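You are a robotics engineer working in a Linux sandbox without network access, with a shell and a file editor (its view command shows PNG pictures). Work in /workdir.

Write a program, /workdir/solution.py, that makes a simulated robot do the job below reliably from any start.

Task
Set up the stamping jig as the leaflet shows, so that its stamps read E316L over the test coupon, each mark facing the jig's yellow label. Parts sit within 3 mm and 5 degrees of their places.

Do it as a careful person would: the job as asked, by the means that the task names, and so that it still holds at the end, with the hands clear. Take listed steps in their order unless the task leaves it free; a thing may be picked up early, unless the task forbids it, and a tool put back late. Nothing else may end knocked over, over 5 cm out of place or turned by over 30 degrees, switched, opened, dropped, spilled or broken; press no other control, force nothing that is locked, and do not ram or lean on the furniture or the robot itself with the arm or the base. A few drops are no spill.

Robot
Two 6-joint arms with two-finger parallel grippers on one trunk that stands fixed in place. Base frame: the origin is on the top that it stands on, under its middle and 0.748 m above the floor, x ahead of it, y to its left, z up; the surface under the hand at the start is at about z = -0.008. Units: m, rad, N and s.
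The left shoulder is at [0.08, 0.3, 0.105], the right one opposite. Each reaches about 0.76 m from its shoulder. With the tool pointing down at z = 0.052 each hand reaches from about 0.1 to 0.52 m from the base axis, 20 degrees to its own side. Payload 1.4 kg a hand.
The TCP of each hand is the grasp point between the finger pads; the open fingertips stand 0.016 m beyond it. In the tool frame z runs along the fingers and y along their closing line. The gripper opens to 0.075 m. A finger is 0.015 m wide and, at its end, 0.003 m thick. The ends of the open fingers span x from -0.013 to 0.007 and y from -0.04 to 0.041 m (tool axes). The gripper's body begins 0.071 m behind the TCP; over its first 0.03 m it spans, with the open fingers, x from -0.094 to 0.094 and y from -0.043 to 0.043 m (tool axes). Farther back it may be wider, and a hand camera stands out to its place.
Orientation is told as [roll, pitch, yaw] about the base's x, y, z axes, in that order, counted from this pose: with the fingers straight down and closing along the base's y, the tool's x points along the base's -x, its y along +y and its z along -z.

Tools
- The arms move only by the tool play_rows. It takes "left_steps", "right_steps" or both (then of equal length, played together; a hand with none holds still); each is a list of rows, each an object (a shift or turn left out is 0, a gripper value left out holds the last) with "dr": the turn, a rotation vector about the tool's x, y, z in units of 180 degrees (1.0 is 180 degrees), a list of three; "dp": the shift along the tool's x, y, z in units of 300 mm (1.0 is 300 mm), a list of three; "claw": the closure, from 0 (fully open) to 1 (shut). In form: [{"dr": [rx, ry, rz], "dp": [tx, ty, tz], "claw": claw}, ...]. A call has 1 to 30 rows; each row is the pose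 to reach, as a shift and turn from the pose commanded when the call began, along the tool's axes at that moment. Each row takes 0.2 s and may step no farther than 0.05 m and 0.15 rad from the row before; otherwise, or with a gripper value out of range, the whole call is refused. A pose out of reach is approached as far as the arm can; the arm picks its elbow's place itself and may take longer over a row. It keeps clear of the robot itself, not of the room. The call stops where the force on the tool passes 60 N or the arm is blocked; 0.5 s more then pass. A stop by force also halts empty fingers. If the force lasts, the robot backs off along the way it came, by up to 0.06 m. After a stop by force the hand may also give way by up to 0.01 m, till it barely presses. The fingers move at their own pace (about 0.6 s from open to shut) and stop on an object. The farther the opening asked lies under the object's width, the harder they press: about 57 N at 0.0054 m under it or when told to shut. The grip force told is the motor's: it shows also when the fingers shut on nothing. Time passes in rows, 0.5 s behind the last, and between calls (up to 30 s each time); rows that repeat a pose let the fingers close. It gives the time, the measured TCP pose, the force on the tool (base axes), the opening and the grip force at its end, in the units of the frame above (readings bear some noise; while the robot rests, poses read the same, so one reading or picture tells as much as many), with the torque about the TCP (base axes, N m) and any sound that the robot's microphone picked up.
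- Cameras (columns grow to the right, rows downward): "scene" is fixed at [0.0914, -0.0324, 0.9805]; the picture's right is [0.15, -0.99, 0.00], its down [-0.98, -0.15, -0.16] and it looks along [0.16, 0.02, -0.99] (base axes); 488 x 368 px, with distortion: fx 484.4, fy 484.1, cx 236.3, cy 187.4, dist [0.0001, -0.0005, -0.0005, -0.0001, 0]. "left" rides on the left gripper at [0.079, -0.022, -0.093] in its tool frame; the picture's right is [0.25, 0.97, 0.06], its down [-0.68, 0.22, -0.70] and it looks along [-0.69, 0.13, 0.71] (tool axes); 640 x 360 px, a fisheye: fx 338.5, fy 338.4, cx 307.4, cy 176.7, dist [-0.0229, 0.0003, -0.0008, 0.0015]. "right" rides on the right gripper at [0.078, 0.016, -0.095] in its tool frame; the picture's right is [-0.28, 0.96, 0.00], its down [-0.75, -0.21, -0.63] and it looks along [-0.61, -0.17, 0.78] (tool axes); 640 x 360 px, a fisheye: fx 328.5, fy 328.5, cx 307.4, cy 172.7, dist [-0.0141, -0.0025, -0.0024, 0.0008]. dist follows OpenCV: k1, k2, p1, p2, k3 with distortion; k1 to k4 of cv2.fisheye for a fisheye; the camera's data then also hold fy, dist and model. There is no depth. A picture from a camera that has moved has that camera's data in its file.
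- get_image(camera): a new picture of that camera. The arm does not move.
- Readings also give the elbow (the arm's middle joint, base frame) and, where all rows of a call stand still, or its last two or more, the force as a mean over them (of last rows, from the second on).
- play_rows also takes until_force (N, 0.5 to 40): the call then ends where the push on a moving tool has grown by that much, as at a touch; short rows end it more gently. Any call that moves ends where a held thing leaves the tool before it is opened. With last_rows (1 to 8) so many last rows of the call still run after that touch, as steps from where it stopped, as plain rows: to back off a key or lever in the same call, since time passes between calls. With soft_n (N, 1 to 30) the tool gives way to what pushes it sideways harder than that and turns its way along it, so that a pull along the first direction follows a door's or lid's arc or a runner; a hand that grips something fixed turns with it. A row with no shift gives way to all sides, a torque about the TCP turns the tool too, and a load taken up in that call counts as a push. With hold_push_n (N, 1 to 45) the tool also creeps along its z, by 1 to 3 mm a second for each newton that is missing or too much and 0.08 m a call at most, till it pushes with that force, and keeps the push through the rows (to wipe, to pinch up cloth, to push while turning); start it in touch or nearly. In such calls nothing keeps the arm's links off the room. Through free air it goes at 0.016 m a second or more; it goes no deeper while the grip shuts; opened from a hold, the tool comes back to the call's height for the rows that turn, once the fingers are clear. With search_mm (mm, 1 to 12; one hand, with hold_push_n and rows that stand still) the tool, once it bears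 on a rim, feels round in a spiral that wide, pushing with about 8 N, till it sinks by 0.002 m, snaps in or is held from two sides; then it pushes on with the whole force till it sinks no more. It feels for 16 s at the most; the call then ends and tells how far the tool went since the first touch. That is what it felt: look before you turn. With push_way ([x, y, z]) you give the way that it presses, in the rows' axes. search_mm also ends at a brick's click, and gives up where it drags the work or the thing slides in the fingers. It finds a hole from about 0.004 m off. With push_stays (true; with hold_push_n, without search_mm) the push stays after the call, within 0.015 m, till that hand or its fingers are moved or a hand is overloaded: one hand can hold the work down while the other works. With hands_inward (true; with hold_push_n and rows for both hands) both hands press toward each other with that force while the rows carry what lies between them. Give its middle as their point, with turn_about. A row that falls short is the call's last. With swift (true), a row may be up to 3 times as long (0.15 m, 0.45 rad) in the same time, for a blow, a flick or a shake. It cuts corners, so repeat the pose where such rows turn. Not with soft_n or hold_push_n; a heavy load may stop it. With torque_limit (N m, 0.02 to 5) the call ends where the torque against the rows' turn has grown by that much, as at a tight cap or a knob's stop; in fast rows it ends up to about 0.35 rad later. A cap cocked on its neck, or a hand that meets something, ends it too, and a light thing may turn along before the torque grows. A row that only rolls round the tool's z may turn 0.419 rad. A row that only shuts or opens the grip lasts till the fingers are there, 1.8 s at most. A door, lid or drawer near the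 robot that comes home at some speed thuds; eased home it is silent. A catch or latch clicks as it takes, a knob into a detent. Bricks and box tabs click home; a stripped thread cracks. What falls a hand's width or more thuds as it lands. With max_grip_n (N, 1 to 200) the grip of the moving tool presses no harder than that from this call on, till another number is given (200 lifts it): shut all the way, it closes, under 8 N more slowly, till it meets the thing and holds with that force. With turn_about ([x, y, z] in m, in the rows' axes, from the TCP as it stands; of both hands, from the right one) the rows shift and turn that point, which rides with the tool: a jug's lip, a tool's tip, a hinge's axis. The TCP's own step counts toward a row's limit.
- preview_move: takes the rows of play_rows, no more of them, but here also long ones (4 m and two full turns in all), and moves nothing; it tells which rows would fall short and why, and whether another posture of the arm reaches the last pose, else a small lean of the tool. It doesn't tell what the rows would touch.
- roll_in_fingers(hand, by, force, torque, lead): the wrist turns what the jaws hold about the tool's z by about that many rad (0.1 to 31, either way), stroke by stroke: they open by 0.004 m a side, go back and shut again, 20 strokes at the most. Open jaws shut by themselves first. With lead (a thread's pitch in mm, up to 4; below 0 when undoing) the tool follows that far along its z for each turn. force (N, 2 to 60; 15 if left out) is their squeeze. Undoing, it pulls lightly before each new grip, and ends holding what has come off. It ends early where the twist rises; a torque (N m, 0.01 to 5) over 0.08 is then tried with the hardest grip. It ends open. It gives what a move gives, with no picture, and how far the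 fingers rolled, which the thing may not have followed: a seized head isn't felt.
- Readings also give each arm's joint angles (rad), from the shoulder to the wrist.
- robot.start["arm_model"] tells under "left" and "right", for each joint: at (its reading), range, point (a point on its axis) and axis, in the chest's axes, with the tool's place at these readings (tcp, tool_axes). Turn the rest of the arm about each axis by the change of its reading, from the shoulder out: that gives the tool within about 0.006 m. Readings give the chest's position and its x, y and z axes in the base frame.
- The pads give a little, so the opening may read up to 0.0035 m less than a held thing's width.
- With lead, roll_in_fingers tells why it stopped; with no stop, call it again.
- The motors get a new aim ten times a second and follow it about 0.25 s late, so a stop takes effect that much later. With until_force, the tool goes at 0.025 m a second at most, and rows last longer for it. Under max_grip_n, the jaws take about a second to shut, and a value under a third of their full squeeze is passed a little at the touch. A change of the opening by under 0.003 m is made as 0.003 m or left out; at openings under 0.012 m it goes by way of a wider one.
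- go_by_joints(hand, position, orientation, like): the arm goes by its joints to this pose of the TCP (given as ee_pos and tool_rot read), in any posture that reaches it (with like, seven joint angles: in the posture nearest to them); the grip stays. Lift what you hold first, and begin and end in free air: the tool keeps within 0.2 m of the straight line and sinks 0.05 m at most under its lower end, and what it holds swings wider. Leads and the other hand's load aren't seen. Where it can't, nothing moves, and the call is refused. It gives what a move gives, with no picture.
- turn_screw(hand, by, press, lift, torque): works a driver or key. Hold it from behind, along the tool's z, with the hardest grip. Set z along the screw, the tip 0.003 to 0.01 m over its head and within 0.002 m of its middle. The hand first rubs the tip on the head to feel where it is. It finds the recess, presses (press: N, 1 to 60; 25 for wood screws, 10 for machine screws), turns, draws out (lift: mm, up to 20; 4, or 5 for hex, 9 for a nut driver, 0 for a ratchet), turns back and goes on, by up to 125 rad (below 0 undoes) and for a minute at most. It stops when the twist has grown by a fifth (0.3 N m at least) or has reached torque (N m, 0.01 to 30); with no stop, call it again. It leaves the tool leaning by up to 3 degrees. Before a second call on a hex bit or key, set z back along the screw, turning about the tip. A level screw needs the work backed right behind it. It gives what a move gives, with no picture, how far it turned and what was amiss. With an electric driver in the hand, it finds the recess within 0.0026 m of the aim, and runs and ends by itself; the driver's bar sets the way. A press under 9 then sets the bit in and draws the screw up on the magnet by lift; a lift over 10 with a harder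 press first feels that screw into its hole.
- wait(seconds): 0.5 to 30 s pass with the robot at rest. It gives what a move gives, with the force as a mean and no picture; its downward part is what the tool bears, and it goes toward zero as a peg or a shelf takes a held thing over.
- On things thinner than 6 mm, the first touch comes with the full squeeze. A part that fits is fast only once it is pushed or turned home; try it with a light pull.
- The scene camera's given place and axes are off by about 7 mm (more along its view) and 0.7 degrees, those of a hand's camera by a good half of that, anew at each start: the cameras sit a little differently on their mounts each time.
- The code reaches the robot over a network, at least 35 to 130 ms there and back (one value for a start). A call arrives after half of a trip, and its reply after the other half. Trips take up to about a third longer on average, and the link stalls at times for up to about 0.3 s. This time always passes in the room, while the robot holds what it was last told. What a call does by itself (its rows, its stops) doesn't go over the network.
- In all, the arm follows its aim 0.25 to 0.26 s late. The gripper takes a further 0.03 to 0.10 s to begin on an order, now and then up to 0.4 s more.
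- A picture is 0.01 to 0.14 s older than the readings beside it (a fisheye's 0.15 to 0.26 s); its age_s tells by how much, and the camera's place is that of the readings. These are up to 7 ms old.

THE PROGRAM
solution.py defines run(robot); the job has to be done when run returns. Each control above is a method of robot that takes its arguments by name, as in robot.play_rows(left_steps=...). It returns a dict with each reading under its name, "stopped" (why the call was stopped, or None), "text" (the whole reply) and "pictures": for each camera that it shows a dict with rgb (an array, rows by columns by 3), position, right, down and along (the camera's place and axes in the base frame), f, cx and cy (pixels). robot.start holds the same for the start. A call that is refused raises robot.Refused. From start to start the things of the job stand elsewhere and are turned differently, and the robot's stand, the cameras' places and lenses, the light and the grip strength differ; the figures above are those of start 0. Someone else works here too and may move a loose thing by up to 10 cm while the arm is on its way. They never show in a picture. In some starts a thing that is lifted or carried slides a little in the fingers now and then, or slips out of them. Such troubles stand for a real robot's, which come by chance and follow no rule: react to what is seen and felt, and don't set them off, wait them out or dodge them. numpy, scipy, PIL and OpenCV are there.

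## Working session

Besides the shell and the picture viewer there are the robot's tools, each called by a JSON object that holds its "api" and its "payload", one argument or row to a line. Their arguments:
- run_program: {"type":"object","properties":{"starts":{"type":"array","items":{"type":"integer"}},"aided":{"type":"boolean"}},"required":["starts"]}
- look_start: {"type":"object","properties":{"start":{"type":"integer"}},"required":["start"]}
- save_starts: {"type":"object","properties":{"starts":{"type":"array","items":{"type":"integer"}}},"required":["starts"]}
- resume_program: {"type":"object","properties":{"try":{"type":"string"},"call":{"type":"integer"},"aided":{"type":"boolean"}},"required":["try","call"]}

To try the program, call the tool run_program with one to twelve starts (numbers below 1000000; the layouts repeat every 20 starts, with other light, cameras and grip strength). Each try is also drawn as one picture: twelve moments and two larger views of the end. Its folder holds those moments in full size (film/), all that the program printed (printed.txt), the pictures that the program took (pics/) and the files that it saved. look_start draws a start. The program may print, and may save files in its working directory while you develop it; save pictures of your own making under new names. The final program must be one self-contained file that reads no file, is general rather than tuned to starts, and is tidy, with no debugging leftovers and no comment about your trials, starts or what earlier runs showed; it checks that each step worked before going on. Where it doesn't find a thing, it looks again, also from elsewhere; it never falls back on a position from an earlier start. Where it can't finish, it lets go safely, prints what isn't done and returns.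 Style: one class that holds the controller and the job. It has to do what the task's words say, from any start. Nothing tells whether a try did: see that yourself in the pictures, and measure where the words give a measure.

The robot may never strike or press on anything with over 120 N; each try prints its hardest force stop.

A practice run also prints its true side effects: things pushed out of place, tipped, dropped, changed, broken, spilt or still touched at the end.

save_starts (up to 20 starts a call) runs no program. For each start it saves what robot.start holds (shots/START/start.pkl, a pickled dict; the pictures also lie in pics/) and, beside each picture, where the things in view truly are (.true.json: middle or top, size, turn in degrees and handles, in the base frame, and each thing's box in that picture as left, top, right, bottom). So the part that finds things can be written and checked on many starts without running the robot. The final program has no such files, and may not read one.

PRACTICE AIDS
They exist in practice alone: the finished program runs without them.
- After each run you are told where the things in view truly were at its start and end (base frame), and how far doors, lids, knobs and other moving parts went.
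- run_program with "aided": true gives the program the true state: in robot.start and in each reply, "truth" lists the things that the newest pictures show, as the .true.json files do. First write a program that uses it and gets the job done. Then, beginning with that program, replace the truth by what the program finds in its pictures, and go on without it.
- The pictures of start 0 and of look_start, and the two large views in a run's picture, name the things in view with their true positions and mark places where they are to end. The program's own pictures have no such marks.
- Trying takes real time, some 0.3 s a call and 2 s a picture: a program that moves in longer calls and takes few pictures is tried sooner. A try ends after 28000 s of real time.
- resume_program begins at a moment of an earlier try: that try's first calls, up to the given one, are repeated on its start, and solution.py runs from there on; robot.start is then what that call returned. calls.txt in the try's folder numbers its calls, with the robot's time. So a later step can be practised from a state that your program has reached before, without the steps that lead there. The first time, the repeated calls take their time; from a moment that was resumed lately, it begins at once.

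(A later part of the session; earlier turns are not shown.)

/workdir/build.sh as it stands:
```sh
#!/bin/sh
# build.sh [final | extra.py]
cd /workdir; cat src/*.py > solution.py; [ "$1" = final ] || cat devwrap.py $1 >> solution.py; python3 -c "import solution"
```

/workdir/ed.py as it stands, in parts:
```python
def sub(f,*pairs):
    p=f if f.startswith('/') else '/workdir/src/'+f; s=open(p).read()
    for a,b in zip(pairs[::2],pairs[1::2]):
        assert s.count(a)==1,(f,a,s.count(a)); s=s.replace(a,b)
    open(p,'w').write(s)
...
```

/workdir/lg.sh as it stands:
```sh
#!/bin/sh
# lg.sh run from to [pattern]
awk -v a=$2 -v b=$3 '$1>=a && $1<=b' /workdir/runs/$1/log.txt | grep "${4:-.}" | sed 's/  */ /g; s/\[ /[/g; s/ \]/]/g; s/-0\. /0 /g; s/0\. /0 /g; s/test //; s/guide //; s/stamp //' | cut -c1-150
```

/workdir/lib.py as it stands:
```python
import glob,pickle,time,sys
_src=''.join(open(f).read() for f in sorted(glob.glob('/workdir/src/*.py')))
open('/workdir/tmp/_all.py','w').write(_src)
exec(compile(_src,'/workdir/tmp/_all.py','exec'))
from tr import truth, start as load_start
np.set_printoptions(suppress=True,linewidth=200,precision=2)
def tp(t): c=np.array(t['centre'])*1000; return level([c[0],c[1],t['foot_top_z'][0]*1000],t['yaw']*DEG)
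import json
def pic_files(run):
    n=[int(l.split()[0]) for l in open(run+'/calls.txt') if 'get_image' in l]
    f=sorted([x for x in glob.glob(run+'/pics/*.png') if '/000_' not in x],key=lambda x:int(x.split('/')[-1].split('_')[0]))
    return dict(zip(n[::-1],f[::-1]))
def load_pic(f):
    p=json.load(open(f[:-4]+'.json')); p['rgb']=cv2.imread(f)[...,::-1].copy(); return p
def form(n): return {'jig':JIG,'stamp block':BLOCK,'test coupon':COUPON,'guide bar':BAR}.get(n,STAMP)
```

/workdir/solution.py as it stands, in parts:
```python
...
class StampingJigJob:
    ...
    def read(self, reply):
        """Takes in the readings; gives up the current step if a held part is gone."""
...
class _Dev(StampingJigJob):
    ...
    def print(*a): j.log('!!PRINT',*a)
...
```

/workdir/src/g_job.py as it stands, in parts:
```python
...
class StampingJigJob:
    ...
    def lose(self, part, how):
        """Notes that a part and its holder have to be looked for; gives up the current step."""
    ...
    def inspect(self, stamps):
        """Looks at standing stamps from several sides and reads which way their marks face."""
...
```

```bash
cd /workdir && sed -n 831,1236p src/g_job.py
```

```text
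        if part.arm or part.socket:
            return None
        points, upward = self.obstacles(part), part.pose[2, :3]
        lengthwise = np.eye(3)[part.size.argmax()]
        for skew in np.array([0 * upward, 20 * upward, 20 * lengthwise, 38 * upward]) * DEG:
            grasps = [about(apply(grasp, PAD), side * skew) @ grasp
                      for grasp in self.cross_grasps(part) for side in (-1, 1)]
            if holds := list(filter(is_astride, self.holds(part, grasps, points))):
                return min(holds, key=lambda hold: hold.cost + drawback(part, hold.grasp))
        return None

    def meetings(self, giver, taker, grasp, cost):
        """The places at which the other hand can take a held stamp with this grasp."""
        held = inv(giver.load.held)
        parts = apply(held, hand_corners(AJAR))
        points = np.linspace(parts[:, :, None], parts[:, None], 7).reshape(-1, 3)
        down, across = (held + grasp)[:3, 2], (held - grasp)[:3, 2] * taker.points[0, 1]
        if norm(down) < 0.7 or self.touches(points, grasp, AJAR, 8):
            return
        down, across = down / norm(down), across / norm(across)
        pair = frame(axes=[np.cross(down, across), across, -down]) @ frame(-40 * UP)
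        sight = (grasp @ taker.mount)[:3, 3] - 40 * UP
        cost += 8 * max(0, 0.6 - norm(sight[:2]) / norm(sight))   # end-on, depth is hard to tell
        for ahead, lean, yaw in itertools.product((280, 350), (0, 25), range(-45, 46, 15)):
            pose = (level((ahead, 0, self.table + CEILING + 80), yaw * DEG)
                    @ frame(axes=turn([0, -lean * DEG, 0])) @ pair)
            room = min(self.freedom(arm, pose @ tool @ frame(-back * UP))
                       for arm, tool in ((giver, held), (taker, grasp)) for back in (0, 70))
            if room > 0.15 and self.keeps_back(pose @ held) and self.keeps_back(pose @ grasp):
                yield Record(merit=-cost - 0.5 / room, pose=pose, grasp=grasp)

    def plan_meeting(self, giver, taker):
        """How the other hand takes a stamp: by its head if it can then set it down, else across."""
        stamp = giver.load
        moves = self.moves_to(stamp, self.rests(stamp), self.obstacles(stamp))
        by_head = (meeting for move in moves if move.arm is taker
                   for meeting in self.meetings(giver, taker, move.grasp, move.cost / 2))
        across = (meeting for grasp in self.cross_grasps(stamp)
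                  for meeting in self.meetings(giver, taker, grasp, drawback(stamp, grasp)))
        return best_of(by_head) or best_of(across)

    def choose_move(self, part):
        """The best next move on which the arm keeps clear of the robot itself."""
        while move := self.plan(part) or self.plan_rescue(part):
            pose = self.seat_pose(move.socket, move.quarter) if part.arm else self.pose(part)
            move.tool = pose @ move.grasp
            if self.has_free_way(move.arm, move.tool):
                break
            move.arm.barred.append(move.tool)
        return move

    def turn_in_row(self, part):
        """Lowest for the part to see to next; stamps go in so that none hides the next hole."""
        if part.arm or not self.root(part).found:
            return -math.inf if part.arm else -200
        move = self.plan(part) or self.plan_rescue(part)
        if not move or move.socket is not part.goal:
            return -100 if move else math.inf
        tool = level((0, 0, 0), move.quarter * QUARTER) @ move.grasp
        return tool[0, 0] * part.goal.seat[0, 3]

    # ------------------------------------------------------------ handling

    def has_width(self, arm, part, grasp):
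        return abs(arm.opening + 1 - self.width(part, grasp)) < 3

    def load(self, arm, part, pose):
        """Notes that the fingers have shut on a part, which squares and centres it between them."""
        held = inv(self.tool(arm)) @ pose
        side = max(np.vstack([held[:3, :3].T, -held[:3, :3].T]), key=lambda normal: normal[1])
        axis = np.cross(side, [0, 1, 0])
        held = about(PAD, axis / np.sinc(math.asin(norm(axis)) / math.pi)) @ held
        held[1, 3] = 0
        arm.load, part.arm, part.held, part.found = part, arm, held, True

    def unload(self, arm):
        arm.load.arm = arm.load = None
        arm.droop = np.zeros(6)

    def let_go(self, arm, back=0):
        """Opens the fingers, draws them back by so much, and lifts them clear."""
        part, tool = arm.load, self.tool(arm)
        opening = self.free_opening(self.width(part, inv(part.held)), tool, self.obstacles(part))
        self.unload(arm)
        self.grip(arm, max(opening, arm.opening + 4))
        path = self.line(arm, tool, tool @ frame(-back * UP)) if back else [arm.angles]
        self.follow(arm, path[:-1] + self.climb(arm, path[-1], 45), pace=0.05)
        self.grip(arm, WIDE_OPEN)

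    def straddle(self, arm, part, grasp):
        """Brings the fingers down beside a part; closer beside it if they land on something."""
        tool = self.pose(part) @ grasp
        for _ in range(2):
            with contextlib.suppress(RuntimeError):
                self.settle(arm, tool, np.eye(4), (1.5, 0.8, 1.2, 0.8, 1.5, 1.2))
            short = np.clip((self.tool(arm) - tool)[2, 3], 0, self.bite(part, grasp))
            require(arm.aim_known and is_near(self.tool(arm), lifted(tool, short), 5, 8),
                    f"the fingers did not get to the {part.name}")
            if short < 3:
                break
            self.grip(arm, self.width(part, grasp) + 1)

    def pick(self, part, arm, grasp):
        def tool(height=0.0):
            return lifted(self.pose(part) @ grasp, height)

        view = self.look_at(arm, self.top_of(part), yaw_of(tool() @ DOWN))
        shown = self.see(view, part, widely=True)
        self.grip(arm, self.free_opening(self.width(part, grasp), tool(), self.obstacles(part)))
        self.reach(arm, tool(self.bite(part, grasp) + 24))
        if not (self.see(self.take_view(arm), part, widely=True) or shown):
            self.lose(part, "does not show in its place")
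        self.settle(arm, tool(self.bite(part, grasp) + 18), np.eye(4), (2, 1.5, 4, 1.5, 2, 1.5))
        self.glide(arm, tool(1))
        self.see(self.take_view(arm), part)
        opening = arm.opening
        self.straddle(arm, part, grasp)
        axis = self.pose(part)[:3, 2]
        way = (axis if axis[2] > 0.8 else UP) * (part.socket.depth + 12 if part.socket else 25)
        self.grip(arm, 0)
        if not self.has_width(arm, part, grasp):
            self.grip(arm, opening)
            self.lose(part, "was missed")
        part.pose, part.socket = self.pose(part), None
        if part.home is None:
            part.home = part.pose
        self.load(arm, part, part.pose)
        self.glide(arm, frame(way) @ self.tool(arm))
        self.see_load(self.take_view(arm), arm)

    def hand_over(self, giver):
        """Passes a stamp that is held askew to the other hand, if possible by its head."""
        stamp, taker = giver.load, self.other(giver)
        stamp.evidence[:] = 0   # it is to be stood somewhere and taken anew
        meeting = self.plan_meeting(giver, taker)
        if not meeting:
            self.put_back(giver)
            raise RuntimeError(f"the other hand can't take the {stamp.name}")
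        self.park(taker)
        self.grip(taker, AJAR)
        taker.barred.append(meeting.pose @ meeting.grasp)   # unless it works
        self.reach(giver, meeting.pose @ inv(stamp.held))
        self.reach(taker, meeting.pose @ meeting.grasp @ frame(-70 * UP))
        try:
            self.take_over(giver, taker, meeting.grasp)
            taker.barred.pop()
        finally:
            empty = giver if taker.load else taker
            self.glide(empty, self.tool(empty) @ frame(-60 * UP))
            self.park(empty)
        self.see_load(self.take_view(taker), taker)

    def take_over(self, giver, taker, grasp):
        stamp = giver.load
        pose = self.pose(stamp)
        for back, unsure in ((56, 9), (30, 2.5), (0, 1.5)):
            self.glide(taker, pose @ grasp @ frame(-back * UP))
            view = self.take_view(taker)
            other_hand = hand_solids(giver.opening, 1.5) @ stamp.held @ inv(pose) @ view.camera
            view.screens = np.concatenate([view.screens, other_hand])
            fit = self.fit(view, [stamp], pose, spread(unsure, unsure / 4, grasp[:3, 3]),
                           least=0.14 if back else TRACKED, reach=int(4 * unsure), tries=6,
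                           variants=[np.r_[step, 0, 0, 0] * unsure
                                     for step in itertools.product((-1, 0, 1), repeat=3)])
            require(fit or not back, f"the {stamp.name} does not show in the other hand")
            pose = fit.pose if fit else pose
            if back == 30 and grasp[2, 2] < -0.8 and is_blank(view, fit.seen, self.scale):
                stamp.held = stamp.held @ sized(END_OVER_END, self.scale)
                raise RuntimeError(f"the {stamp.name} is held the other way round")
        self.settle(taker, pose @ grasp, np.eye(4), (1.5, 0.8, 1.5, 1.2, 2, 1.5))
        self.grip(taker, 0)
        if not self.has_width(taker, stamp, grasp):
            self.grip(taker, AJAR)
            raise RuntimeError(f"the fingers did not close on the {stamp.name}")
        self.unload(giver)
        self.load(taker, stamp, pose)
        self.grip(giver, AJAR)

    def lower(self, arm, height):
        """Down by this height; first by the shoulder alone, which keeps the tool over its spot."""
        tool = self.tool(arm)
        reach = norm((tool[:3, 3] - arm.points[0])[:2]) - 20
        dips = [arm.angles + np.eye(6)[1] * dip / reach for dip in (2, 4, 6, 6)]
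        arm.lead = np.zeros(6)
        line = self.line(arm, lifted(tool, -6), lifted(tool, -height))
        self.follow(arm, dips + [angles + arm.slack for angles in line], pace=0.035)

    def hover(self, part, socket):
        """A pose over the socket but off to the side: clear of stamps, or so that the pins show."""
        arm, tool = part.arm, self.mouth(socket, 14) @ inv(part.held)
        if part is self.bar:
            back = 20 * (self.freedom(arm, tool @ frame((30, 0, 0))) > 0)
            aside = np.r_[tool[:2, :2] @ [back, -math.copysign(32, arm.mount[1, 3])], 4]
        else:
            gaps = [(self.seat_pose(socket) - self.pose(stamp))[:3, 3]
                    for stamp in self.others([part]) if stamp.form is STAMP]
            aside = sum((0.5 * gap for gap in gaps if norm(gap) < 30), np.zeros(3))
        return frame(aside) @ tool

    def insert(self, part, socket):
        """Lines the held part up over the socket and lowers it, until it goes in."""
        arm, rim = part.arm, socket.depth * self.scale
        tolerance = np.array([0.45, 0.45, 1.2] + ([1.2, 1.2, 1.5] if part.form is STAMP
                                                  else [1.3, 0.7, 0.3]))

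        def measure(widely=False):
            view = self.take_view(arm)
            self.see(view, socket.holder, widely)
            self.see_load(view, arm)

        def above(aside, height):
            shift = self.tool(arm)[:3, :2] @ aside * [1, 1, 0]
            return frame(shift) @ self.mouth(socket, height)

        def is_down():
            return (inv(self.seat_pose(socket)) @ self.pose(part))[2, 3] < max(0.4 * rim, rim - 7)

        drift = np.zeros(2)
        for probe in PROBES:
            aside = -np.sign(drift) * probe
            for height in (14, 4) if part is self.bar else [4]:
                self.glide(arm, above(aside, height) @ inv(part.held))
            for _ in range(4):
                self.settle(arm, above(aside, 3), part.held, tolerance)
                measure()
                miss = untwist(inv(above(aside, 3)) @ self.pose(part)) / np.repeat([1, DEG], 3)
                if (abs(miss) < 1.5 * tolerance).all():
                    break
            before = self.pose(part)
            self.lower(arm, rim + 4)
            drift += (self.pose(part) - before)[:2, 3] @ self.tool(arm)[:2, :2]
            if is_down():
                self.see_load(self.take_view(arm), arm)
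                if is_down():
                    return True
            self.glide(arm, lifted(self.tool(arm), (above(aside, 12) - self.pose(part))[2, 3]))
            if part is self.bar:
                self.glide(arm, self.hover(part, socket))
            measure(widely=True)
        return False

    def put(self, part, socket, quarter):
        arm = part.arm
        part.held = part.held @ level((0, 0, 0), -quarter * QUARTER)
        part.pose = part.pose @ level((0, 0, 0), -quarter * QUARTER)
        part.evidence = np.roll(part.evidence, quarter, 1)

        def measure(view):
            self.see(view, socket.holder, widely=True)
            require(self.see_load(view, arm) or self.see_load(view, arm, swing=60),
                    f"the {part.name} does not show in the fingers")

        mouth = self.mouth(socket)
        measure(self.look_at(arm, mouth[:3, 3], yaw_of(mouth @ inv(part.held) @ DOWN)))
        self.reach(arm, self.hover(part, socket))
        measure(self.take_view(arm))
        require(self.insert(part, socket), f"the {part.name} did not go in")
        self.let_go(arm)
        part.socket, part.seat = socket, socket.seat
        self.check_seat(arm, part)

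    def check_seat(self, arm, part):
        """Makes sure that a part sits right down in its socket."""
        from_elsewhere = self.look_around(arm, self.top_of(part))
        for view in itertools.chain([self.take_view(arm)], from_elsewhere):
            if self.track(view, self.root(part)):
                self.see(view, part.socket.holder)
                if self.see_seated(view, part, maybe_high=True) and self.sits(part):
                    return
        if self.sits(part):   # no view showed it at all
            self.lose(part, "does not show in its place")
        raise RuntimeError(f"the {part.name} does not sit in its place")

    def sits(self, part):
        slack = 20 if part.socket.holder is self.block else 5
        return is_near(part.socket.seat, part.seat, 3, slack)

    def lay_down(self, arm):
        """Lays the coupon or the bar where it first lay, to be taken anew.

        One that is held on its side is set on an edge, leaning so that it comes to lie flat.
        Failing that, and for a stamp, it goes back to where it was taken.
        """
        part, grasp = arm.load, inv(arm.load.held)
        tipped, points = abs(grasp[2, 1]) > 0.7, self.obstacles(part)
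        rolls = np.array([-132, -48, 48, 132] if tipped else [0]) * DEG
        poses = [lifted(part.home, 8 * tipped) @ level((0, 0, 0), yaw) @ self.rolled(part, roll)
                 for yaw, roll in grid((0, math.pi), rolls)]
        costs = [self.strain(arm, part, grasp, pose, points) for pose in poses]
        pose = part.pose
        if part.form is not STAMP and min(costs) < math.inf:
            pose, part.pose = poses[np.argmin(costs)], part.home
        self.travel(arm, lifted(pose @ grasp, 20))
        self.lower(arm, 20)
        self.let_go(arm, back=30)
        part.found = False

    def put_back(self, arm):
        """Stands a held stamp in a free socket, or else lays down what is held."""
        if move := self.plan(arm.load, to_rest=True):
            with contextlib.suppress(RuntimeError):
                self.put(arm.load, move.socket, move.quarter)
        if arm.load:
            self.lay_down(arm)

    # ------------------------------------------------------------ the steps

    def is_in_place(self, part):
        return part.socket is part.goal and self.sits(part) and 0 in self.goal_quarters(part)

    def prepare(self):
        """Finds the jig and the stamps, and calibrates cameras and arms on the way."""
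        for arm in self.arms:
            measured = self.measure_mount(arm, arm.lens)
            self.park(arm)
            if not measured:
                self.measure_mount(arm, self.take_picture(arm.hand))
        left, right = self.arms
        self.locate(self.jig)
        self.survey(left, self.jig, (-70, -20, 30, 80))
        self.survey(right, self.jig)
        for swings in ((-70, 0, 70), (-35, 35), (-100, 100)):
            self.locate(self.block)
            self.survey(right, self.block, swings)
            if self.identify_stamps():
                self.calibrated = True
                return
        raise RuntimeError("the stamps could not be read")

    def inspect(self, stamps):
        """Looks at standing stamps from several sides and reads which way their marks face."""
        point = np.mean([self.top_of(stamp) for stamp in stamps], 0)
        read = set()
        for view in self.look_around(self.nearest_arm(point), point):
            self.see(view, stamps[0].socket.holder)
            read.update(stamp.name for stamp in stamps if self.read_stamp(view, stamp))
        for stamp in stamps:
            if stamp.name not in read:
                self.lose(stamp, "does not show in its place")

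    def advance(self, part):
        """Does the next thing that brings a part nearer to its place."""
        needed = self.root(self.bar), self.jig, self.block, self.root(part)
        if missing := [thing for thing in needed if not thing.found]:
            self.locate(missing[0])
        elif part.socket and not self.goal_quarters(part):
            self.inspect([part])
        elif move := self.choose_move(part):
            move.arm.mishaps.append(move.tool)
            if part.arm:
                self.put(part, move.socket, move.quarter)
            else:
                self.pick(part, move.arm, move.grasp)
            move.arm.mishaps.pop()
        elif part.arm and part.form is not STAMP:
            self.lay_down(part.arm)
        elif any(arm.mishaps for arm in self.arms):
            for arm in self.arms:
                arm.mishaps.clear()
        elif part.arm:
            self.hand_over(part.arm)
        else:
            self.lose(self.root(part), "lies where no hand can work")

    def attempt(self, step, *arguments):
        """Tries a step, as long as there is hope; False if it was given up."""
        self.steps += 1
        require(self.steps < MOST_STEPS and self.clock < PATIENCE, "too many tries went wrong")
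        try:
            step(*arguments)
        except self.troubles as trouble:
            print(f"Trying again: {trouble}.")
            return False
        return True

    def set_parts(self, parts):
        """Brings the parts to their places, starting over on each step that goes wrong."""
        while waiting := [part for part in parts if not self.is_in_place(part)]:
            self.attempt(self.advance, min(waiting, key=self.turn_in_row))

    def finish(self):
        """Puts down whatever is still held, clears the hands and tells what is not done."""
        for arm in sorted(self.arms, key=lambda arm: not arm.load):
            for step in [self.put_back] * bool(arm.load) + [self.park]:
                with contextlib.suppress(*self.troubles):
                    step(arm)
        for part in self.things:
            if part.goal and not self.is_in_place(part):
                print(f"Not done: the {part.name} is not in its place.")

    def run(self):
        try:
            while not self.calibrated:
                self.attempt(self.prepare)
            stamps = [stamp for stamp in self.stamps if stamp.goal]
            for parts in ([self.coupon], [self.bar], stamps):
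                self.set_parts(parts)
            while not (self.attempt(self.inspect, stamps) and all(map(self.is_in_place, stamps))):
                self.set_parts(stamps)
        except self.troubles as trouble:
            print(f"The jig is not set up: {trouble}.")
        self.finish()


def run(robot):
    StampingJigJob(robot).run()
```

```bash
cd /workdir && for s in 63 69 70 71; do echo "== $s"; grep -n -i "trying again\|not done" runs/028_start$s/log.txt | cut -c1-200; done; cat ev.sh; cat devwrap.py | head -60
```

```text
== 63
316: 378  !!PRINT Trying again: the stamp L has slipped out of the fingers.
== 69
172: 238  !!PRINT Trying again: something is in the way of the left hand.
== 70
317: 386  !!PRINT Trying again: the stamp L does not show in its place.
356: 420  !!PRINT Trying again: the stamp L does not show in its place.
== 71
65: 125  !!PRINT Trying again: the guide bar has slipped out of the fingers.
#!/bin/sh
# ev.sh run [from to]: events only, on few lines
/workdir/lg.sh $1 ${2:-0} ${3:-99999} '!!\|BLOCK\|PICK\|PUT\|HAND_\|LOCATE\|INSPECT\|Error' | grep -v '!!see' | sed 's/!!PRINT Trying again: the/!/; s/LOWER BLOCKED.*/blk/; s/stopped in //; s/; the commanded.*//; s/ has slipped out of the fingers//; s/!!STOP play_rows/STOP/' | cut -c1-110 | tr '\n' '|' | cut -c1-${4:-2600}; echo


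# ======== practice logging (not part of the final program)
import pickle as _pk, time as _tm, traceback as _tb, builtins as _b
np.set_printoptions(suppress=True, linewidth=220, precision=1)
MAXCALLS=1300
class _Dev(StampingJigJob):
    def __init__(s, robot):
        s.f=open('log.txt','w'); s.n=0; s.depth=0; s.fits=[]; s.nv=None; s.t0=_tm.process_time(); s.truth={}; s.scores=[]; s.quiet=False; s.states={}; s.plays=[]
        outer=s
        class P:
            start=robot.start; Refused=robot.Refused
            def __getattr__(p,k):
                def call(**kw):
                    if outer.n>=MAXCALLS: raise SystemExit('call cap')
                    try: r=_hook(outer,robot,k,kw)
                    except robot.Refused as e: outer.log('!!REFUSED',k,e); raise
                    outer.n+=1
                    if r.get('stopped') or 'as far as' in r['text']: outer.log('!!STOP',k,(r['stopped'] or r['text'][r['text'].find('as far as'):].split('\n')[0]).replace('\n',' | ')[:200])
                    for l in r['text'].split('\n'):
                        if 'sound' in l or 'heard' in l: outer.log('!!SOUND',l)
                    for t in r.get('truth') or []: outer.truth[t['name']]=t
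                    if 'clock' in r: outer.last=r
                    return r
                return call
        super().__init__(P())
    def log(s,*a): _b.print(f'{s.n:4d}'+' '*(1+s.depth),*a,file=s.f,flush=True)
    def take_picture(s,c):
        p=super().take_picture(c); s.nv=f'{s.n:03d}_{c}'; p['id']=s.nv; return p
    def take_view(s,arm):
        v=super().take_view(arm); s.states[s.n]=dict(camera=v.camera,screens=v.screens,hand=v.hand,table=s.table,scale=s.scale,truth=dict(s.truth),
            things=[(t.name,s.root(t).found,s.pose(t) if s.root(t).pose is not None else None,t.socket and t.socket.name,t.seat,t.mark) for t in s.things]); return v
    def fit(s,view,things,pose,prior,least=TRACKED,**k):
        f=super().fit(view,things,pose,prior,-9,**k)
        s.scores.append(round(float(f.score),2) if f else None)
        if f: s.fits.append((view.picture['id'],things[0].name,[(t.name,s.pose_in(things[0],t)) for t in things],s.scale,f.seen,f.score,inv(view.camera)@pose,s.screens(view,things).astype('f4'),view.camera))
        if k.get('tries')==6: s.log('other hand',f and (round(float(f.score),2),s.d(pose,f.pose),np.percentile(top_face(view,f.seen,s.scale)[7:-7,7:-7].mean(2),(5,90))))
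        return f if f and f.score>least else None
    def d(s,a,b):
        e=untwist(inv(a)@b); return np.r_[e[:3],e[3:]/DEG]
    def see_loose(s,view,thing,*a,**k):
        b=thing.pose; s.scores=[]; s.quiet=True
        try: super().see_loose(view,thing,*a,**k)
        finally: s.quiet=False; s.log('see' if thing.found else '!!see',thing.name,s.scores[0],s.scores[1:] and max(x or 0 for x in s.scores[1:]) or '',s.d(b,thing.pose))
    def see_seated(s,view,thing,maybe_high=False):
        s.scores=[]; r=super().see_seated(view,thing,maybe_high)
        if 'from' not in thing.name: s.log('seat' if r else '?seat',thing.name,*s.scores,s.d(thing.socket.seat,thing.seat),'CHECK' if maybe_high else '')
        return r
    def see_load(s,view,arm,**k):
        p=arm.load; b=p.held; s.scores=[]; r=super().see_load(view,arm,**k); s.log('load' if r else '?load',s.scores,s.d(np.eye(4),p.held@inv(b)),'foot',(p.held-b)[:3,3],'open',round(arm.opening,1)); return r
    def recognise(s,view,thing,**k):
        if s.quiet: return super().recognise(view,thing,**k)
        s.scores=[]; f=super().recognise(view,thing,**k); s.log('recognise',thing.name,s.scores,f and s.d(np.eye(4),f.pose)); return f
    def settle(s,arm,goal,carried,tol):
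        n=s.n; b=s.d(goal,s.tool(arm)@carried); r=super().settle(arm,goal,carried,tol); s.log('settle',r,s.n-n,b,'->',s.d(goal,s.tool(arm)@carried),'droop',(arm.droop*1000).round(),(arm.friction*1000).round()); return r
    def insert(s,part,socket): s.sock=socket; return super().insert(part,socket)
    def lower(s,arm,h):
        if h==20: return super().lower(arm,h)
        p=arm.load; g=s.seat_pose(s.sock); b=s.d(g,s.pose(p)); super().lower(arm,h); e=s.d(g,s.pose(p))
        s.log('LOWER','in' if e[2]<.4*s.sock.depth else 'BLOCKED',p.name,b,'->',e,'F',s.last[arm.hand+'_contact_force'][2])
```

```bash
cd /workdir && ./build.sh final && python3 -m pyflakes solution.py 2>&1 | head; python3 - <<'E'
import ast,re,collections
src=open('/workdir/solution.py').read()
t=ast.parse(src)
names=[]
for n in ast.walk(t):
    if isinstance(n,(ast.FunctionDef,ast.ClassDef)): names.append(n.name)
for n in t.body:
    if isinstance(n,ast.Assign):
        for x in ast.walk(n.targets[0]):
            if isinstance(x,ast.Name): names.append(x.id)
for n in set(names):
    c=len(re.findall(r'\b'+n+r'\b',src))
    if c<2: print('unused',n)
print(max(map(len,src.splitlines())), len(src.splitlines()))
print(re.findall(r'open\(|pickle|truth|imwrite|start \d',src))
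E
grep -n "#" solution.py | grep -v "# -----" | cut -c1-140
```

```text
python3.13: No module named pyflakes
unused __init__
100 2074
[]
121:# A shape has edges, upright round pins and rims (the outline of a plain face), all cut into short
122:# pieces, and convex solids that hide what is behind them. Its twins are poses that look alike.
123:# Its greys are points of bare steel, its warms are points on the label or the wood around.
124:# The parts are given at nominal size; their common scale is measured.
300:CHANCE = 0.22       # the score that a shape gets from clutter alone
301:WIDEST_REACH = 36   # pixels
596:# For each mark: the stamp's paint, light (1) or dark (-1) ink, and the pen's way on the top face.
710:# Six joints move: base, shoulder, elbow, wrist pitch, wrist yaw and roll.
715:FRICTION = np.array([4.5, 8.0, 7.0, 5.0, 7.0, 6.0]) / 1000   # how far a joint trails its aim
716:SCATTER = np.array([2.0, 2.5, 2.0, 1.5, 1.5, 2.0]) / 1000    # by how much it misses a small step
718:USUAL_OFFSETS = np.array([1.5, 1.5, 2, 2, 2, 4.5]) * DEG     # by how much a reading may be off
719:LINK_LOADS = np.array([30.6, 18.5, 13.7]) / 1000             # N m for each mm that a link leans
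720:GIVE = np.array([0.07, 0.22, 0.4]) * DEG                     # unmeasured bend for each N m
746:    limits[2, 0] = max(limits[2, 0], 0.6)   # never stretch the elbow right out
841:DOWN = frame(axes=np.diag([-1.0, 1.0, -1.0]))   # the tool with its fingers straight down
843:HAND_TIPS = np.vstack([FINGERTIP, hand_corners(0)[0]])   # one of them is the hand's lowest point
844:CEILING = 145.0   # above the table; nothing in front of the leaflet is as high
845:FARTHEST = 490.0  # what shows farther ahead is a drawing on the leaflet
846:AJAR = 34.0       # the fingers' opening when a stamp goes from hand to hand
847:FOUND = 0.25      # the least score that is believed of a thing found anew,
848:TRACKED = 0.2     # and of one that is seen where it was expected
849:PATIENCE = 3600   # seconds,
850:MOST_STEPS = 90   # and steps, after which the job is given up
851:# How far to aim against a part's drift, along the tool's x and y, at each try to put it in.
885:        self.troubles = RuntimeError, ValueError, robot.Refused   # these end a step, not the job
889:        self.sightings = []   # for calibration
1245:        if min(map(len, seen)) < 5:   # at first, only its label tells which way the jig faces
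1282:        if thing is self.bar and within is None:   # it may have fallen on its side
1301:        blinkered = self.bar.arm and not widely   # the bar hides the ends of what is under it
1347:        plumb = inv(part.held) @ frame(PAD, turn([0, lean, 0]))   # between the pads, z downward
1407:        self.jig.found = self.block.found = False   # it may have gone along with one of them
1485:                fit.colours = heads[number] ** 0.4 * (resting[1] > 0.6)   # its sides are in shade
1548:        ahead = 16 if part.form is COUPON else 0   # off the middle, so the camera sees both ends
1644:        if part.arm:   # a hold that is nearly the one that was planned counts as that one
1691:        cost += 8 * max(0, 0.6 - norm(sight[:2]) / norm(sight))   # end-on, depth is hard to tell
1802:        stamp.evidence[:] = 0   # it is to be stood somewhere and taken anew
1809:        taker.barred.append(meeting.pose @ meeting.grasp)   # unless it works
1938:        if self.sits(part):   # no view showed it at all
```

```bash
cd /workdir && ./lg.sh 028_start70 355 453 | cut -c1-170 | head -120
```

```text
 367 settle None 20 [-1.9 0.2 0 -0.5 1.1 -1.] -> [-1.2 0.1 -0.3 -0.8 0.2 -0.3] droop [-1. -7. -1. 5. -12. -2.] [5. 10 7. 8. 14. 8.]
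 368 see jig 0.34 [0.9 -0.1 -0.4 0 -0.2 0.1]
 368 seat bar 0.23 [0.1 0.2 0 -0.1 0 -0.1] 
 368 other hand (0.4, array([-0.1, -0.1, -0.2, -0.1, 0.2, 0.1]), array([31.9, 185.5]))
 368 load [0.39, 0.4] [-0.1 0 0.2 0.1 0.2 -0.1] foot [0.1 -0.1 0.2] open 11.9
 369 LOWER in L [-1.9 0.1 24.2 -0.8 0.5 -0.2] -> [-3.7 -0.6 4.2 -1. 0.9 -0.3] F 3.4
 370 other hand (0.44, array([-0.1, 0 , 0.2, 0 , -0.1, 0.1]), array([33.3, 186.9]))
 370 load [0.44, 0.44] [0.1 0 -0.1 0 0 -0.1] foot [0.1 0 -0.1] open 11.9
 373 CHECK_SEAT L
 374 see jig 0.36 [-1.5 -0.3 0.9 0 0.3 -0.1]
 374 seat bar 0.27 [0.1 0.2 0 -0.1 0 -0.] 
 374 seat L 0.44 [-0.2 0.1 2.1 -0.1 -0.6 0.6] CHECK
 374 INSPECT
 380 see jig 0.3 [-0.4 4.3 -1.7 1.4 -0.2 -0.7]
 380 seat bar 0.31 [0 0.2 0.1 0 0 0.1] 
 380 seat 6 0.43 [-0.1 0.2 0.1 -0.2 -0.1 -1.6] 
 380 seat L 0.41 [0.1 -0.2 0.2 -0.2 0 -1.] 
 380 seat 3 0.47 [0.1 0.1 0.4 -0.3 0.1 0.5] 
 380 seat 1 0.33 [-0.2 -0.1 0.2 -0.3 0 -0.9] 
 380 seat E 0.51 [0.1 0.2 0.2 -0.3 0.2 1.1] 
 383 see jig 0.35 [-1.3 -1.6 -0.5 -0.4 0.4 0.2]
 383 seat bar 0.33 [0 0.1 0 0 0 -0.1] 
 383 seat 6 0.37 [-0.2 0.1 0.5 -0.3 -0.1 -0.2] 
 383 seat L 0.21 [0 0 0.4 -0.1 0 -0.1] 
 383 seat 3 0.32 [0 0.1 0.2 -0.2 0.1 2.1] 
 383 seat 1 0.35 [-0.1 -0.1 0.4 -0.3 -0.2 1.6] 
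 383 seat E 0.4 [0 0.2 0.1 -0.4 0.1 0.9] 
 386 see jig 0.31 [1.7 -0.2 1.6 0.1 -0.3 0.1]
 386 seat bar 0.27 [0 0.2 0 0 0 -0.] 
 386 seat 6 0.4 [-0.1 0 0.1 -0.2 -0.2 -1.9] 
 386 seat L 0.34 [0 0 0.3 0.1 0 0.4] 
 386 seat 3 0.39 [-0.1 0.2 0.2 -0.3 0.1 -1.6] 
 386 seat 1 0.31 [-0.2 0.1 0.5 -0.2 0.1 -1.9] 
 386 seat E 0.38 [0 0 0 -0.1 0.2 -0.5] 
 386 !!PRINT Trying again: the L does not show in its place.
 386 LOCATE jig
 389 recognise jig [0.28, 0.18, 0.28, 0.15, 0.13, 0.26] [299.8 40.8 -4.2 -0.1 -0.9 -174.3]
 392 recognise jig [0.35, 0.35, 0.08, 0.16, 0.29] [298.5 41.3 -4.5 -0.8 -1. -174.7]
 392 LOCATE L
 392 FIND_STAMP L
 401 RECOGNISED L [257. 37.9 20.8] 0.74 0.35 [254.9 34.8 82.5] [0.1 0.2 10.] 0.02
 401 INSPECT
 404 see jig 0.35 [0 0.7 2.2 0.3 0.2 0.3]
 404 seat bar 0.3 [-0.1 0.1 0 0 0 0.1] 
 404 seat L 0.32 [0 -0.2 0.3 0.1 0.1 -1.] 
 407 see jig 0.31 [-0.2 -1.3 -0.9 -0.4 0 -0.5]
 407 seat bar 0.37 [-0.1 0.2 0.1 0 0 0.2] 
 407 seat L 0.32 [0.1 -0.3 0.1 0 0 -0.2] 
 410 see jig 0.34 [0.8 -0.5 0 -0.1 0 0.]
 410 seat bar 0.3 [-0.1 0.1 0 0 0 -0.] 
 410 seat L 0.33 [0.2 0.1 0.4 0.1 0 -1.] 
 410 INSPECT
 414 see jig 0.37 [-1.3 1. -0.9 0.6 -0.1 0.2]
 414 seat bar 0.31 [0.1 0.1 0 0 0 0.1] 
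 414 seat 6 0.46 [-0.1 0.1 0.2 -0.2 -0.3 -1.2] 
 414 seat L 0.44 [0 -0.2 0.2 -0.1 -0.1 -0.9] 
 414 seat 3 0.42 [0 0 0.4 -0.2 0 0.6] 
 414 seat 1 0.34 [-0.5 0 0.4 -0.1 0 -0.9] 
 414 seat E 0.53 [-0.1 0.1 0.2 -0.2 0.2 1.3] 
 417 see jig 0.36 [-0.2 -1.6 -1.3 -0.6 0.2 -0.]
 417 seat bar 0.33 [0 0 0 0 0 -0.1] 
 417 seat 6 0.44 [0 0.1 0.5 -0.3 -0.3 -0.3] 
 417 seat L 0.25 [-0.1 0 0.3 -0.1 -0.1 -0.1] 
 417 seat 3 0.32 [-0.1 0 0.2 -0.2 0.1 2.] 
 417 seat 1 0.34 [-0.1 -0.1 0.4 -0.2 -0.2 1.4] 
 417 seat E 0.41 [0 0.2 0.2 -0.2 0.2 1.1] 
 420 see jig 0.32 [2.5 -0.6 1.3 0 -0.2 0.]
 420 seat bar 0.3 [-0.1 0.1 0 0 0 -0.] 
 420 seat 6 0.37 [-0.2 0 0.2 -0.1 -0.1 -1.5] 
 420 seat L 0.3 [-0.1 0 0.3 0.1 -0.1 0.7] 
 420 seat 3 0.39 [0 0.3 0 -0.2 0.3 -1.1] 
 420 seat 1 0.32 [-0.2 0.1 0.3 0 -0.1 -1.3] 
 420 seat E 0.42 [0.1 0 -0.2 0 -0.1 -0.5] 
 420 !!PRINT Trying again: the L does not show in its place.
 420 LOCATE jig
 423 recognise jig [0.28, 0.16, 0.28, 0.11, 0.27] [300.1 40.4 -3.8 -0.2 -0.6 -174.4]
 426 recognise jig [0.33, 0.33, 0.08, 0.26] [299. 41.2 -4.3 -0.2 -0.7 -174.8]
 426 LOCATE L
 426 FIND_STAMP L
 435 RECOGNISED L [255.9 37.7 20.8] 0.74 0.37 [254.6 34.6 82.8] [0 0.1 10.] 0.01
 435 INSPECT
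 438 see jig 0.36 [-0.2 -0.1 1.2 0.2 0.2 0.3]
 438 seat bar 0.29 [0 0.1 0 0 0 0.1] 
 438 seat L 0.34 [0 -0.2 0.2 0.1 0 -0.7] 
 441 see jig 0.29 [0.5 -0.6 0.2 0 0.1 -0.6]
 441 seat bar 0.35 [-0.1 0.2 0.1 0 0 0.3] 
 441 seat L 0.27 [0 -0.3 0.2 0.1 0.1 0.3] 
 444 see jig 0.33 [1.5 -0.8 -0.3 -0.3 -0.3 -0.1]
 444 seat bar 0.3 [0 0.1 0 0 0 0.1] 
 444 seat L 0.3 [0.2 0.1 0.4 0.1 -0.1 -0.8] 
 444 INSPECT
 447 see jig 0.33 [-2.1 1.1 -0.8 0.4 0.1 0.2]
 447 seat bar 0.28 [0.1 0.1 0 0 0 0.2] 
 447 seat 6 0.44 [-0.2 0.2 0 -0.2 -0.2 -1.3] 
 447 seat L 0.39 [0 -0.1 0.2 -0.1 0.2 -1.] 
 447 seat 3 0.48 [0 0.1 0.3 -0.2 0 0.7] 
 447 seat 1 0.32 [-0.4 -0.1 0.1 -0.2 0 -0.5] 
 447 seat E 0.5 [0 0.1 0.2 -0.1 0.1 1.] 
 450 see jig 0.34 [0 -2. -0.9 -0.6 0.2 -0.]
 450 seat bar 0.34 [-0.1 0 0.1 0 0 -0.] 
 450 seat 6 0.39 [-0.1 0.1 0.6 0 0 0.1] 
 450 seat L 0.23 [0 0 0.3 -0.1 0 -0.3] 
 450 seat 3 0.34 [0 0 0.1 -0.2 0.1 2.5] 
 450 seat 1 0.35 [-0.2 -0.1 0.4 -0.1 0.1 1.5] 
 450 seat E 0.39 [0 0.2 0.1 -0.1 0.2 0.9] 
 453 see jig 0.31 [1. -0.6 0.9 0 -0.1 0.2]
 453 seat bar 0.25 [0 0.1 0 0 0 -0.1] 
 453 seat 6 0.43 [-0.1 0 0.3 0 -0.2 -1.8] 
 453 seat L 0.28 [0 0 0.4 0.3 -0.1 0.7] 
 453 seat 3 0.4 [0 0.2 0.1 0 0.2 -1.4] 
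 453 seat 1 0.33 [-0.1 0.1 0.5 0 0 -1.7] 
 453 seat E 0.38 [0 0 0 0.1 0 -0.4] 
```

```bash
cd /workdir && cat pv.py | head -30; python3 pv.py 3 520 028_start70:380 383 386 && echo ok
```

```text
"""pv.py cols width run:call ... : raw pictures (the last picture at or before the call)"""
from lib import *
cols,w=int(sys.argv[1]),int(sys.argv[2]); ims=[]; run=None
for a in sys.argv[3:]:
    if ':' in a: run,a=a.split(':'); P=pic_files(glob.glob('runs/'+run)[0])
    n=max(k for k in P if k<=int(a)); im=cv2.resize(cv2.imread(P[n]),(w,w*9//16),interpolation=cv2.INTER_AREA); cv2.putText(im,f'{run[-7:]}:{n}',(3,14),0,.5,(0,0,255)); ims.append(im)
while len(ims)%cols: ims.append(ims[0]*0)
cv2.imwrite('tmp/a.png',np.vstack([np.hstack(ims[i:i+cols]) for i in range(0,len(ims),cols)]))
ok
```

View /workdir/tmp/a.png

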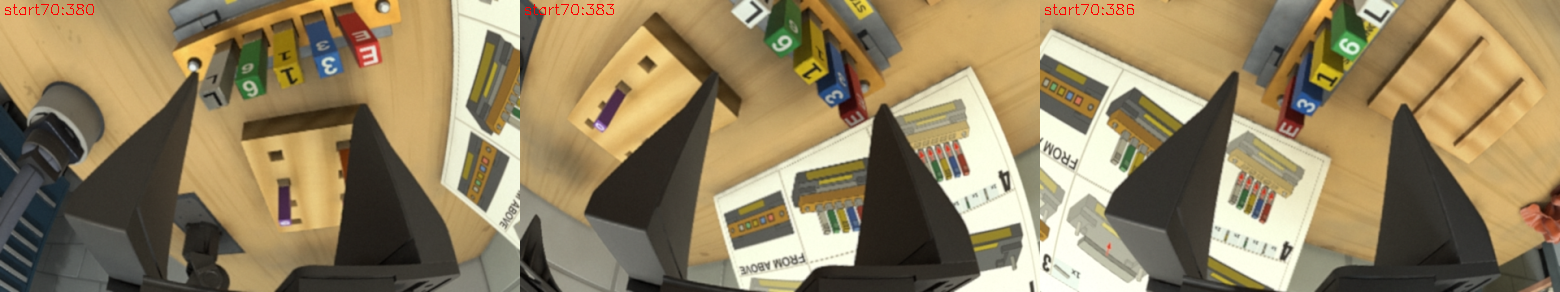

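```bash
cd /workdir && rm -rf tmp/src_v9 && cp -r src tmp/src_v9 && PYTHONPATH=. python3 - <<'E'
from ed import *
sub('g_job.py', '''        for stamp in stamps:
            if stamp.name not in read:
                self.lose(stamp, "does not show in its place")
''', '''        for stamp in [stamp for stamp in stamps if stamp.name not in read]:
            if len(stamps) == 1:
                self.lose(stamp, "does not show in its place")
            self.inspect([stamp])
''')
E
grep -n -A14 "def inspect" src/g_job.py; ./build.sh; cat x_move.py | head -70
```

```text
1160:    def inspect(self, stamps):
1161-        """Looks at standing stamps from several sides and reads which way their marks face."""
1162-        point = np.mean([self.top_of(stamp) for stamp in stamps], 0)
1163-        read = set()
1164-        for view in self.look_around(self.nearest_arm(point), point):
1165-            self.see(view, stamps[0].socket.holder)
1166-            read.update(stamp.name for stamp in stamps if self.read_stamp(view, stamp))
1167-        for stamp in [stamp for stamp in stamps if stamp.name not in read]:
1168-            if len(stamps) == 1:
1169-                self.lose(stamp, "does not show in its place")
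1170-            self.inspect([stamp])
1171-
1172-    def advance(self, part):
1173-        """Does the next thing that brings a part nearer to its place."""
1174-        needed = self.root(self.bar), self.jig, self.block, self.root(part)
MAXCALLS=1200
_rng=None
def _shift(j,thing,p):
    global _rng
    if _rng is None: _rng=np.random.default_rng(int(j.jig.pose[0,3]*100))
    if _rng.random()<p and thing.pose is not None and thing.form is not STAMP:
        a=_rng.uniform(0,6.28); d=_rng.uniform(12,100); y=_rng.uniform(-25,25)*(_rng.random()<.6)
        thing.pose=frame((d*math.cos(a),d*math.sin(a),0))@thing.pose@level((0,0,0),y*DEG); j.log('!!MOVED',thing.name,round(d),round(y))
_p,_q,_s=_Dev.pick,_Dev.put,_Dev.survey
def _pick(s,part,*a): _shift(s,s.root(part),.25 if part.form is STAMP else .45); return _p(s,part,*a)
def _put(s,part,socket,*a): _shift(s,s.root(socket.holder),.3); return _q(s,part,socket,*a)
def _survey(s,arm,thing,*a): _shift(s,thing,.2); return _s(s,arm,thing,*a)
_Dev.pick,_Dev.put,_Dev.survey=_pick,_put,_survey
```

```bash
cd /workdir && ./build.sh x_move.py && echo built
```

```text
built
```

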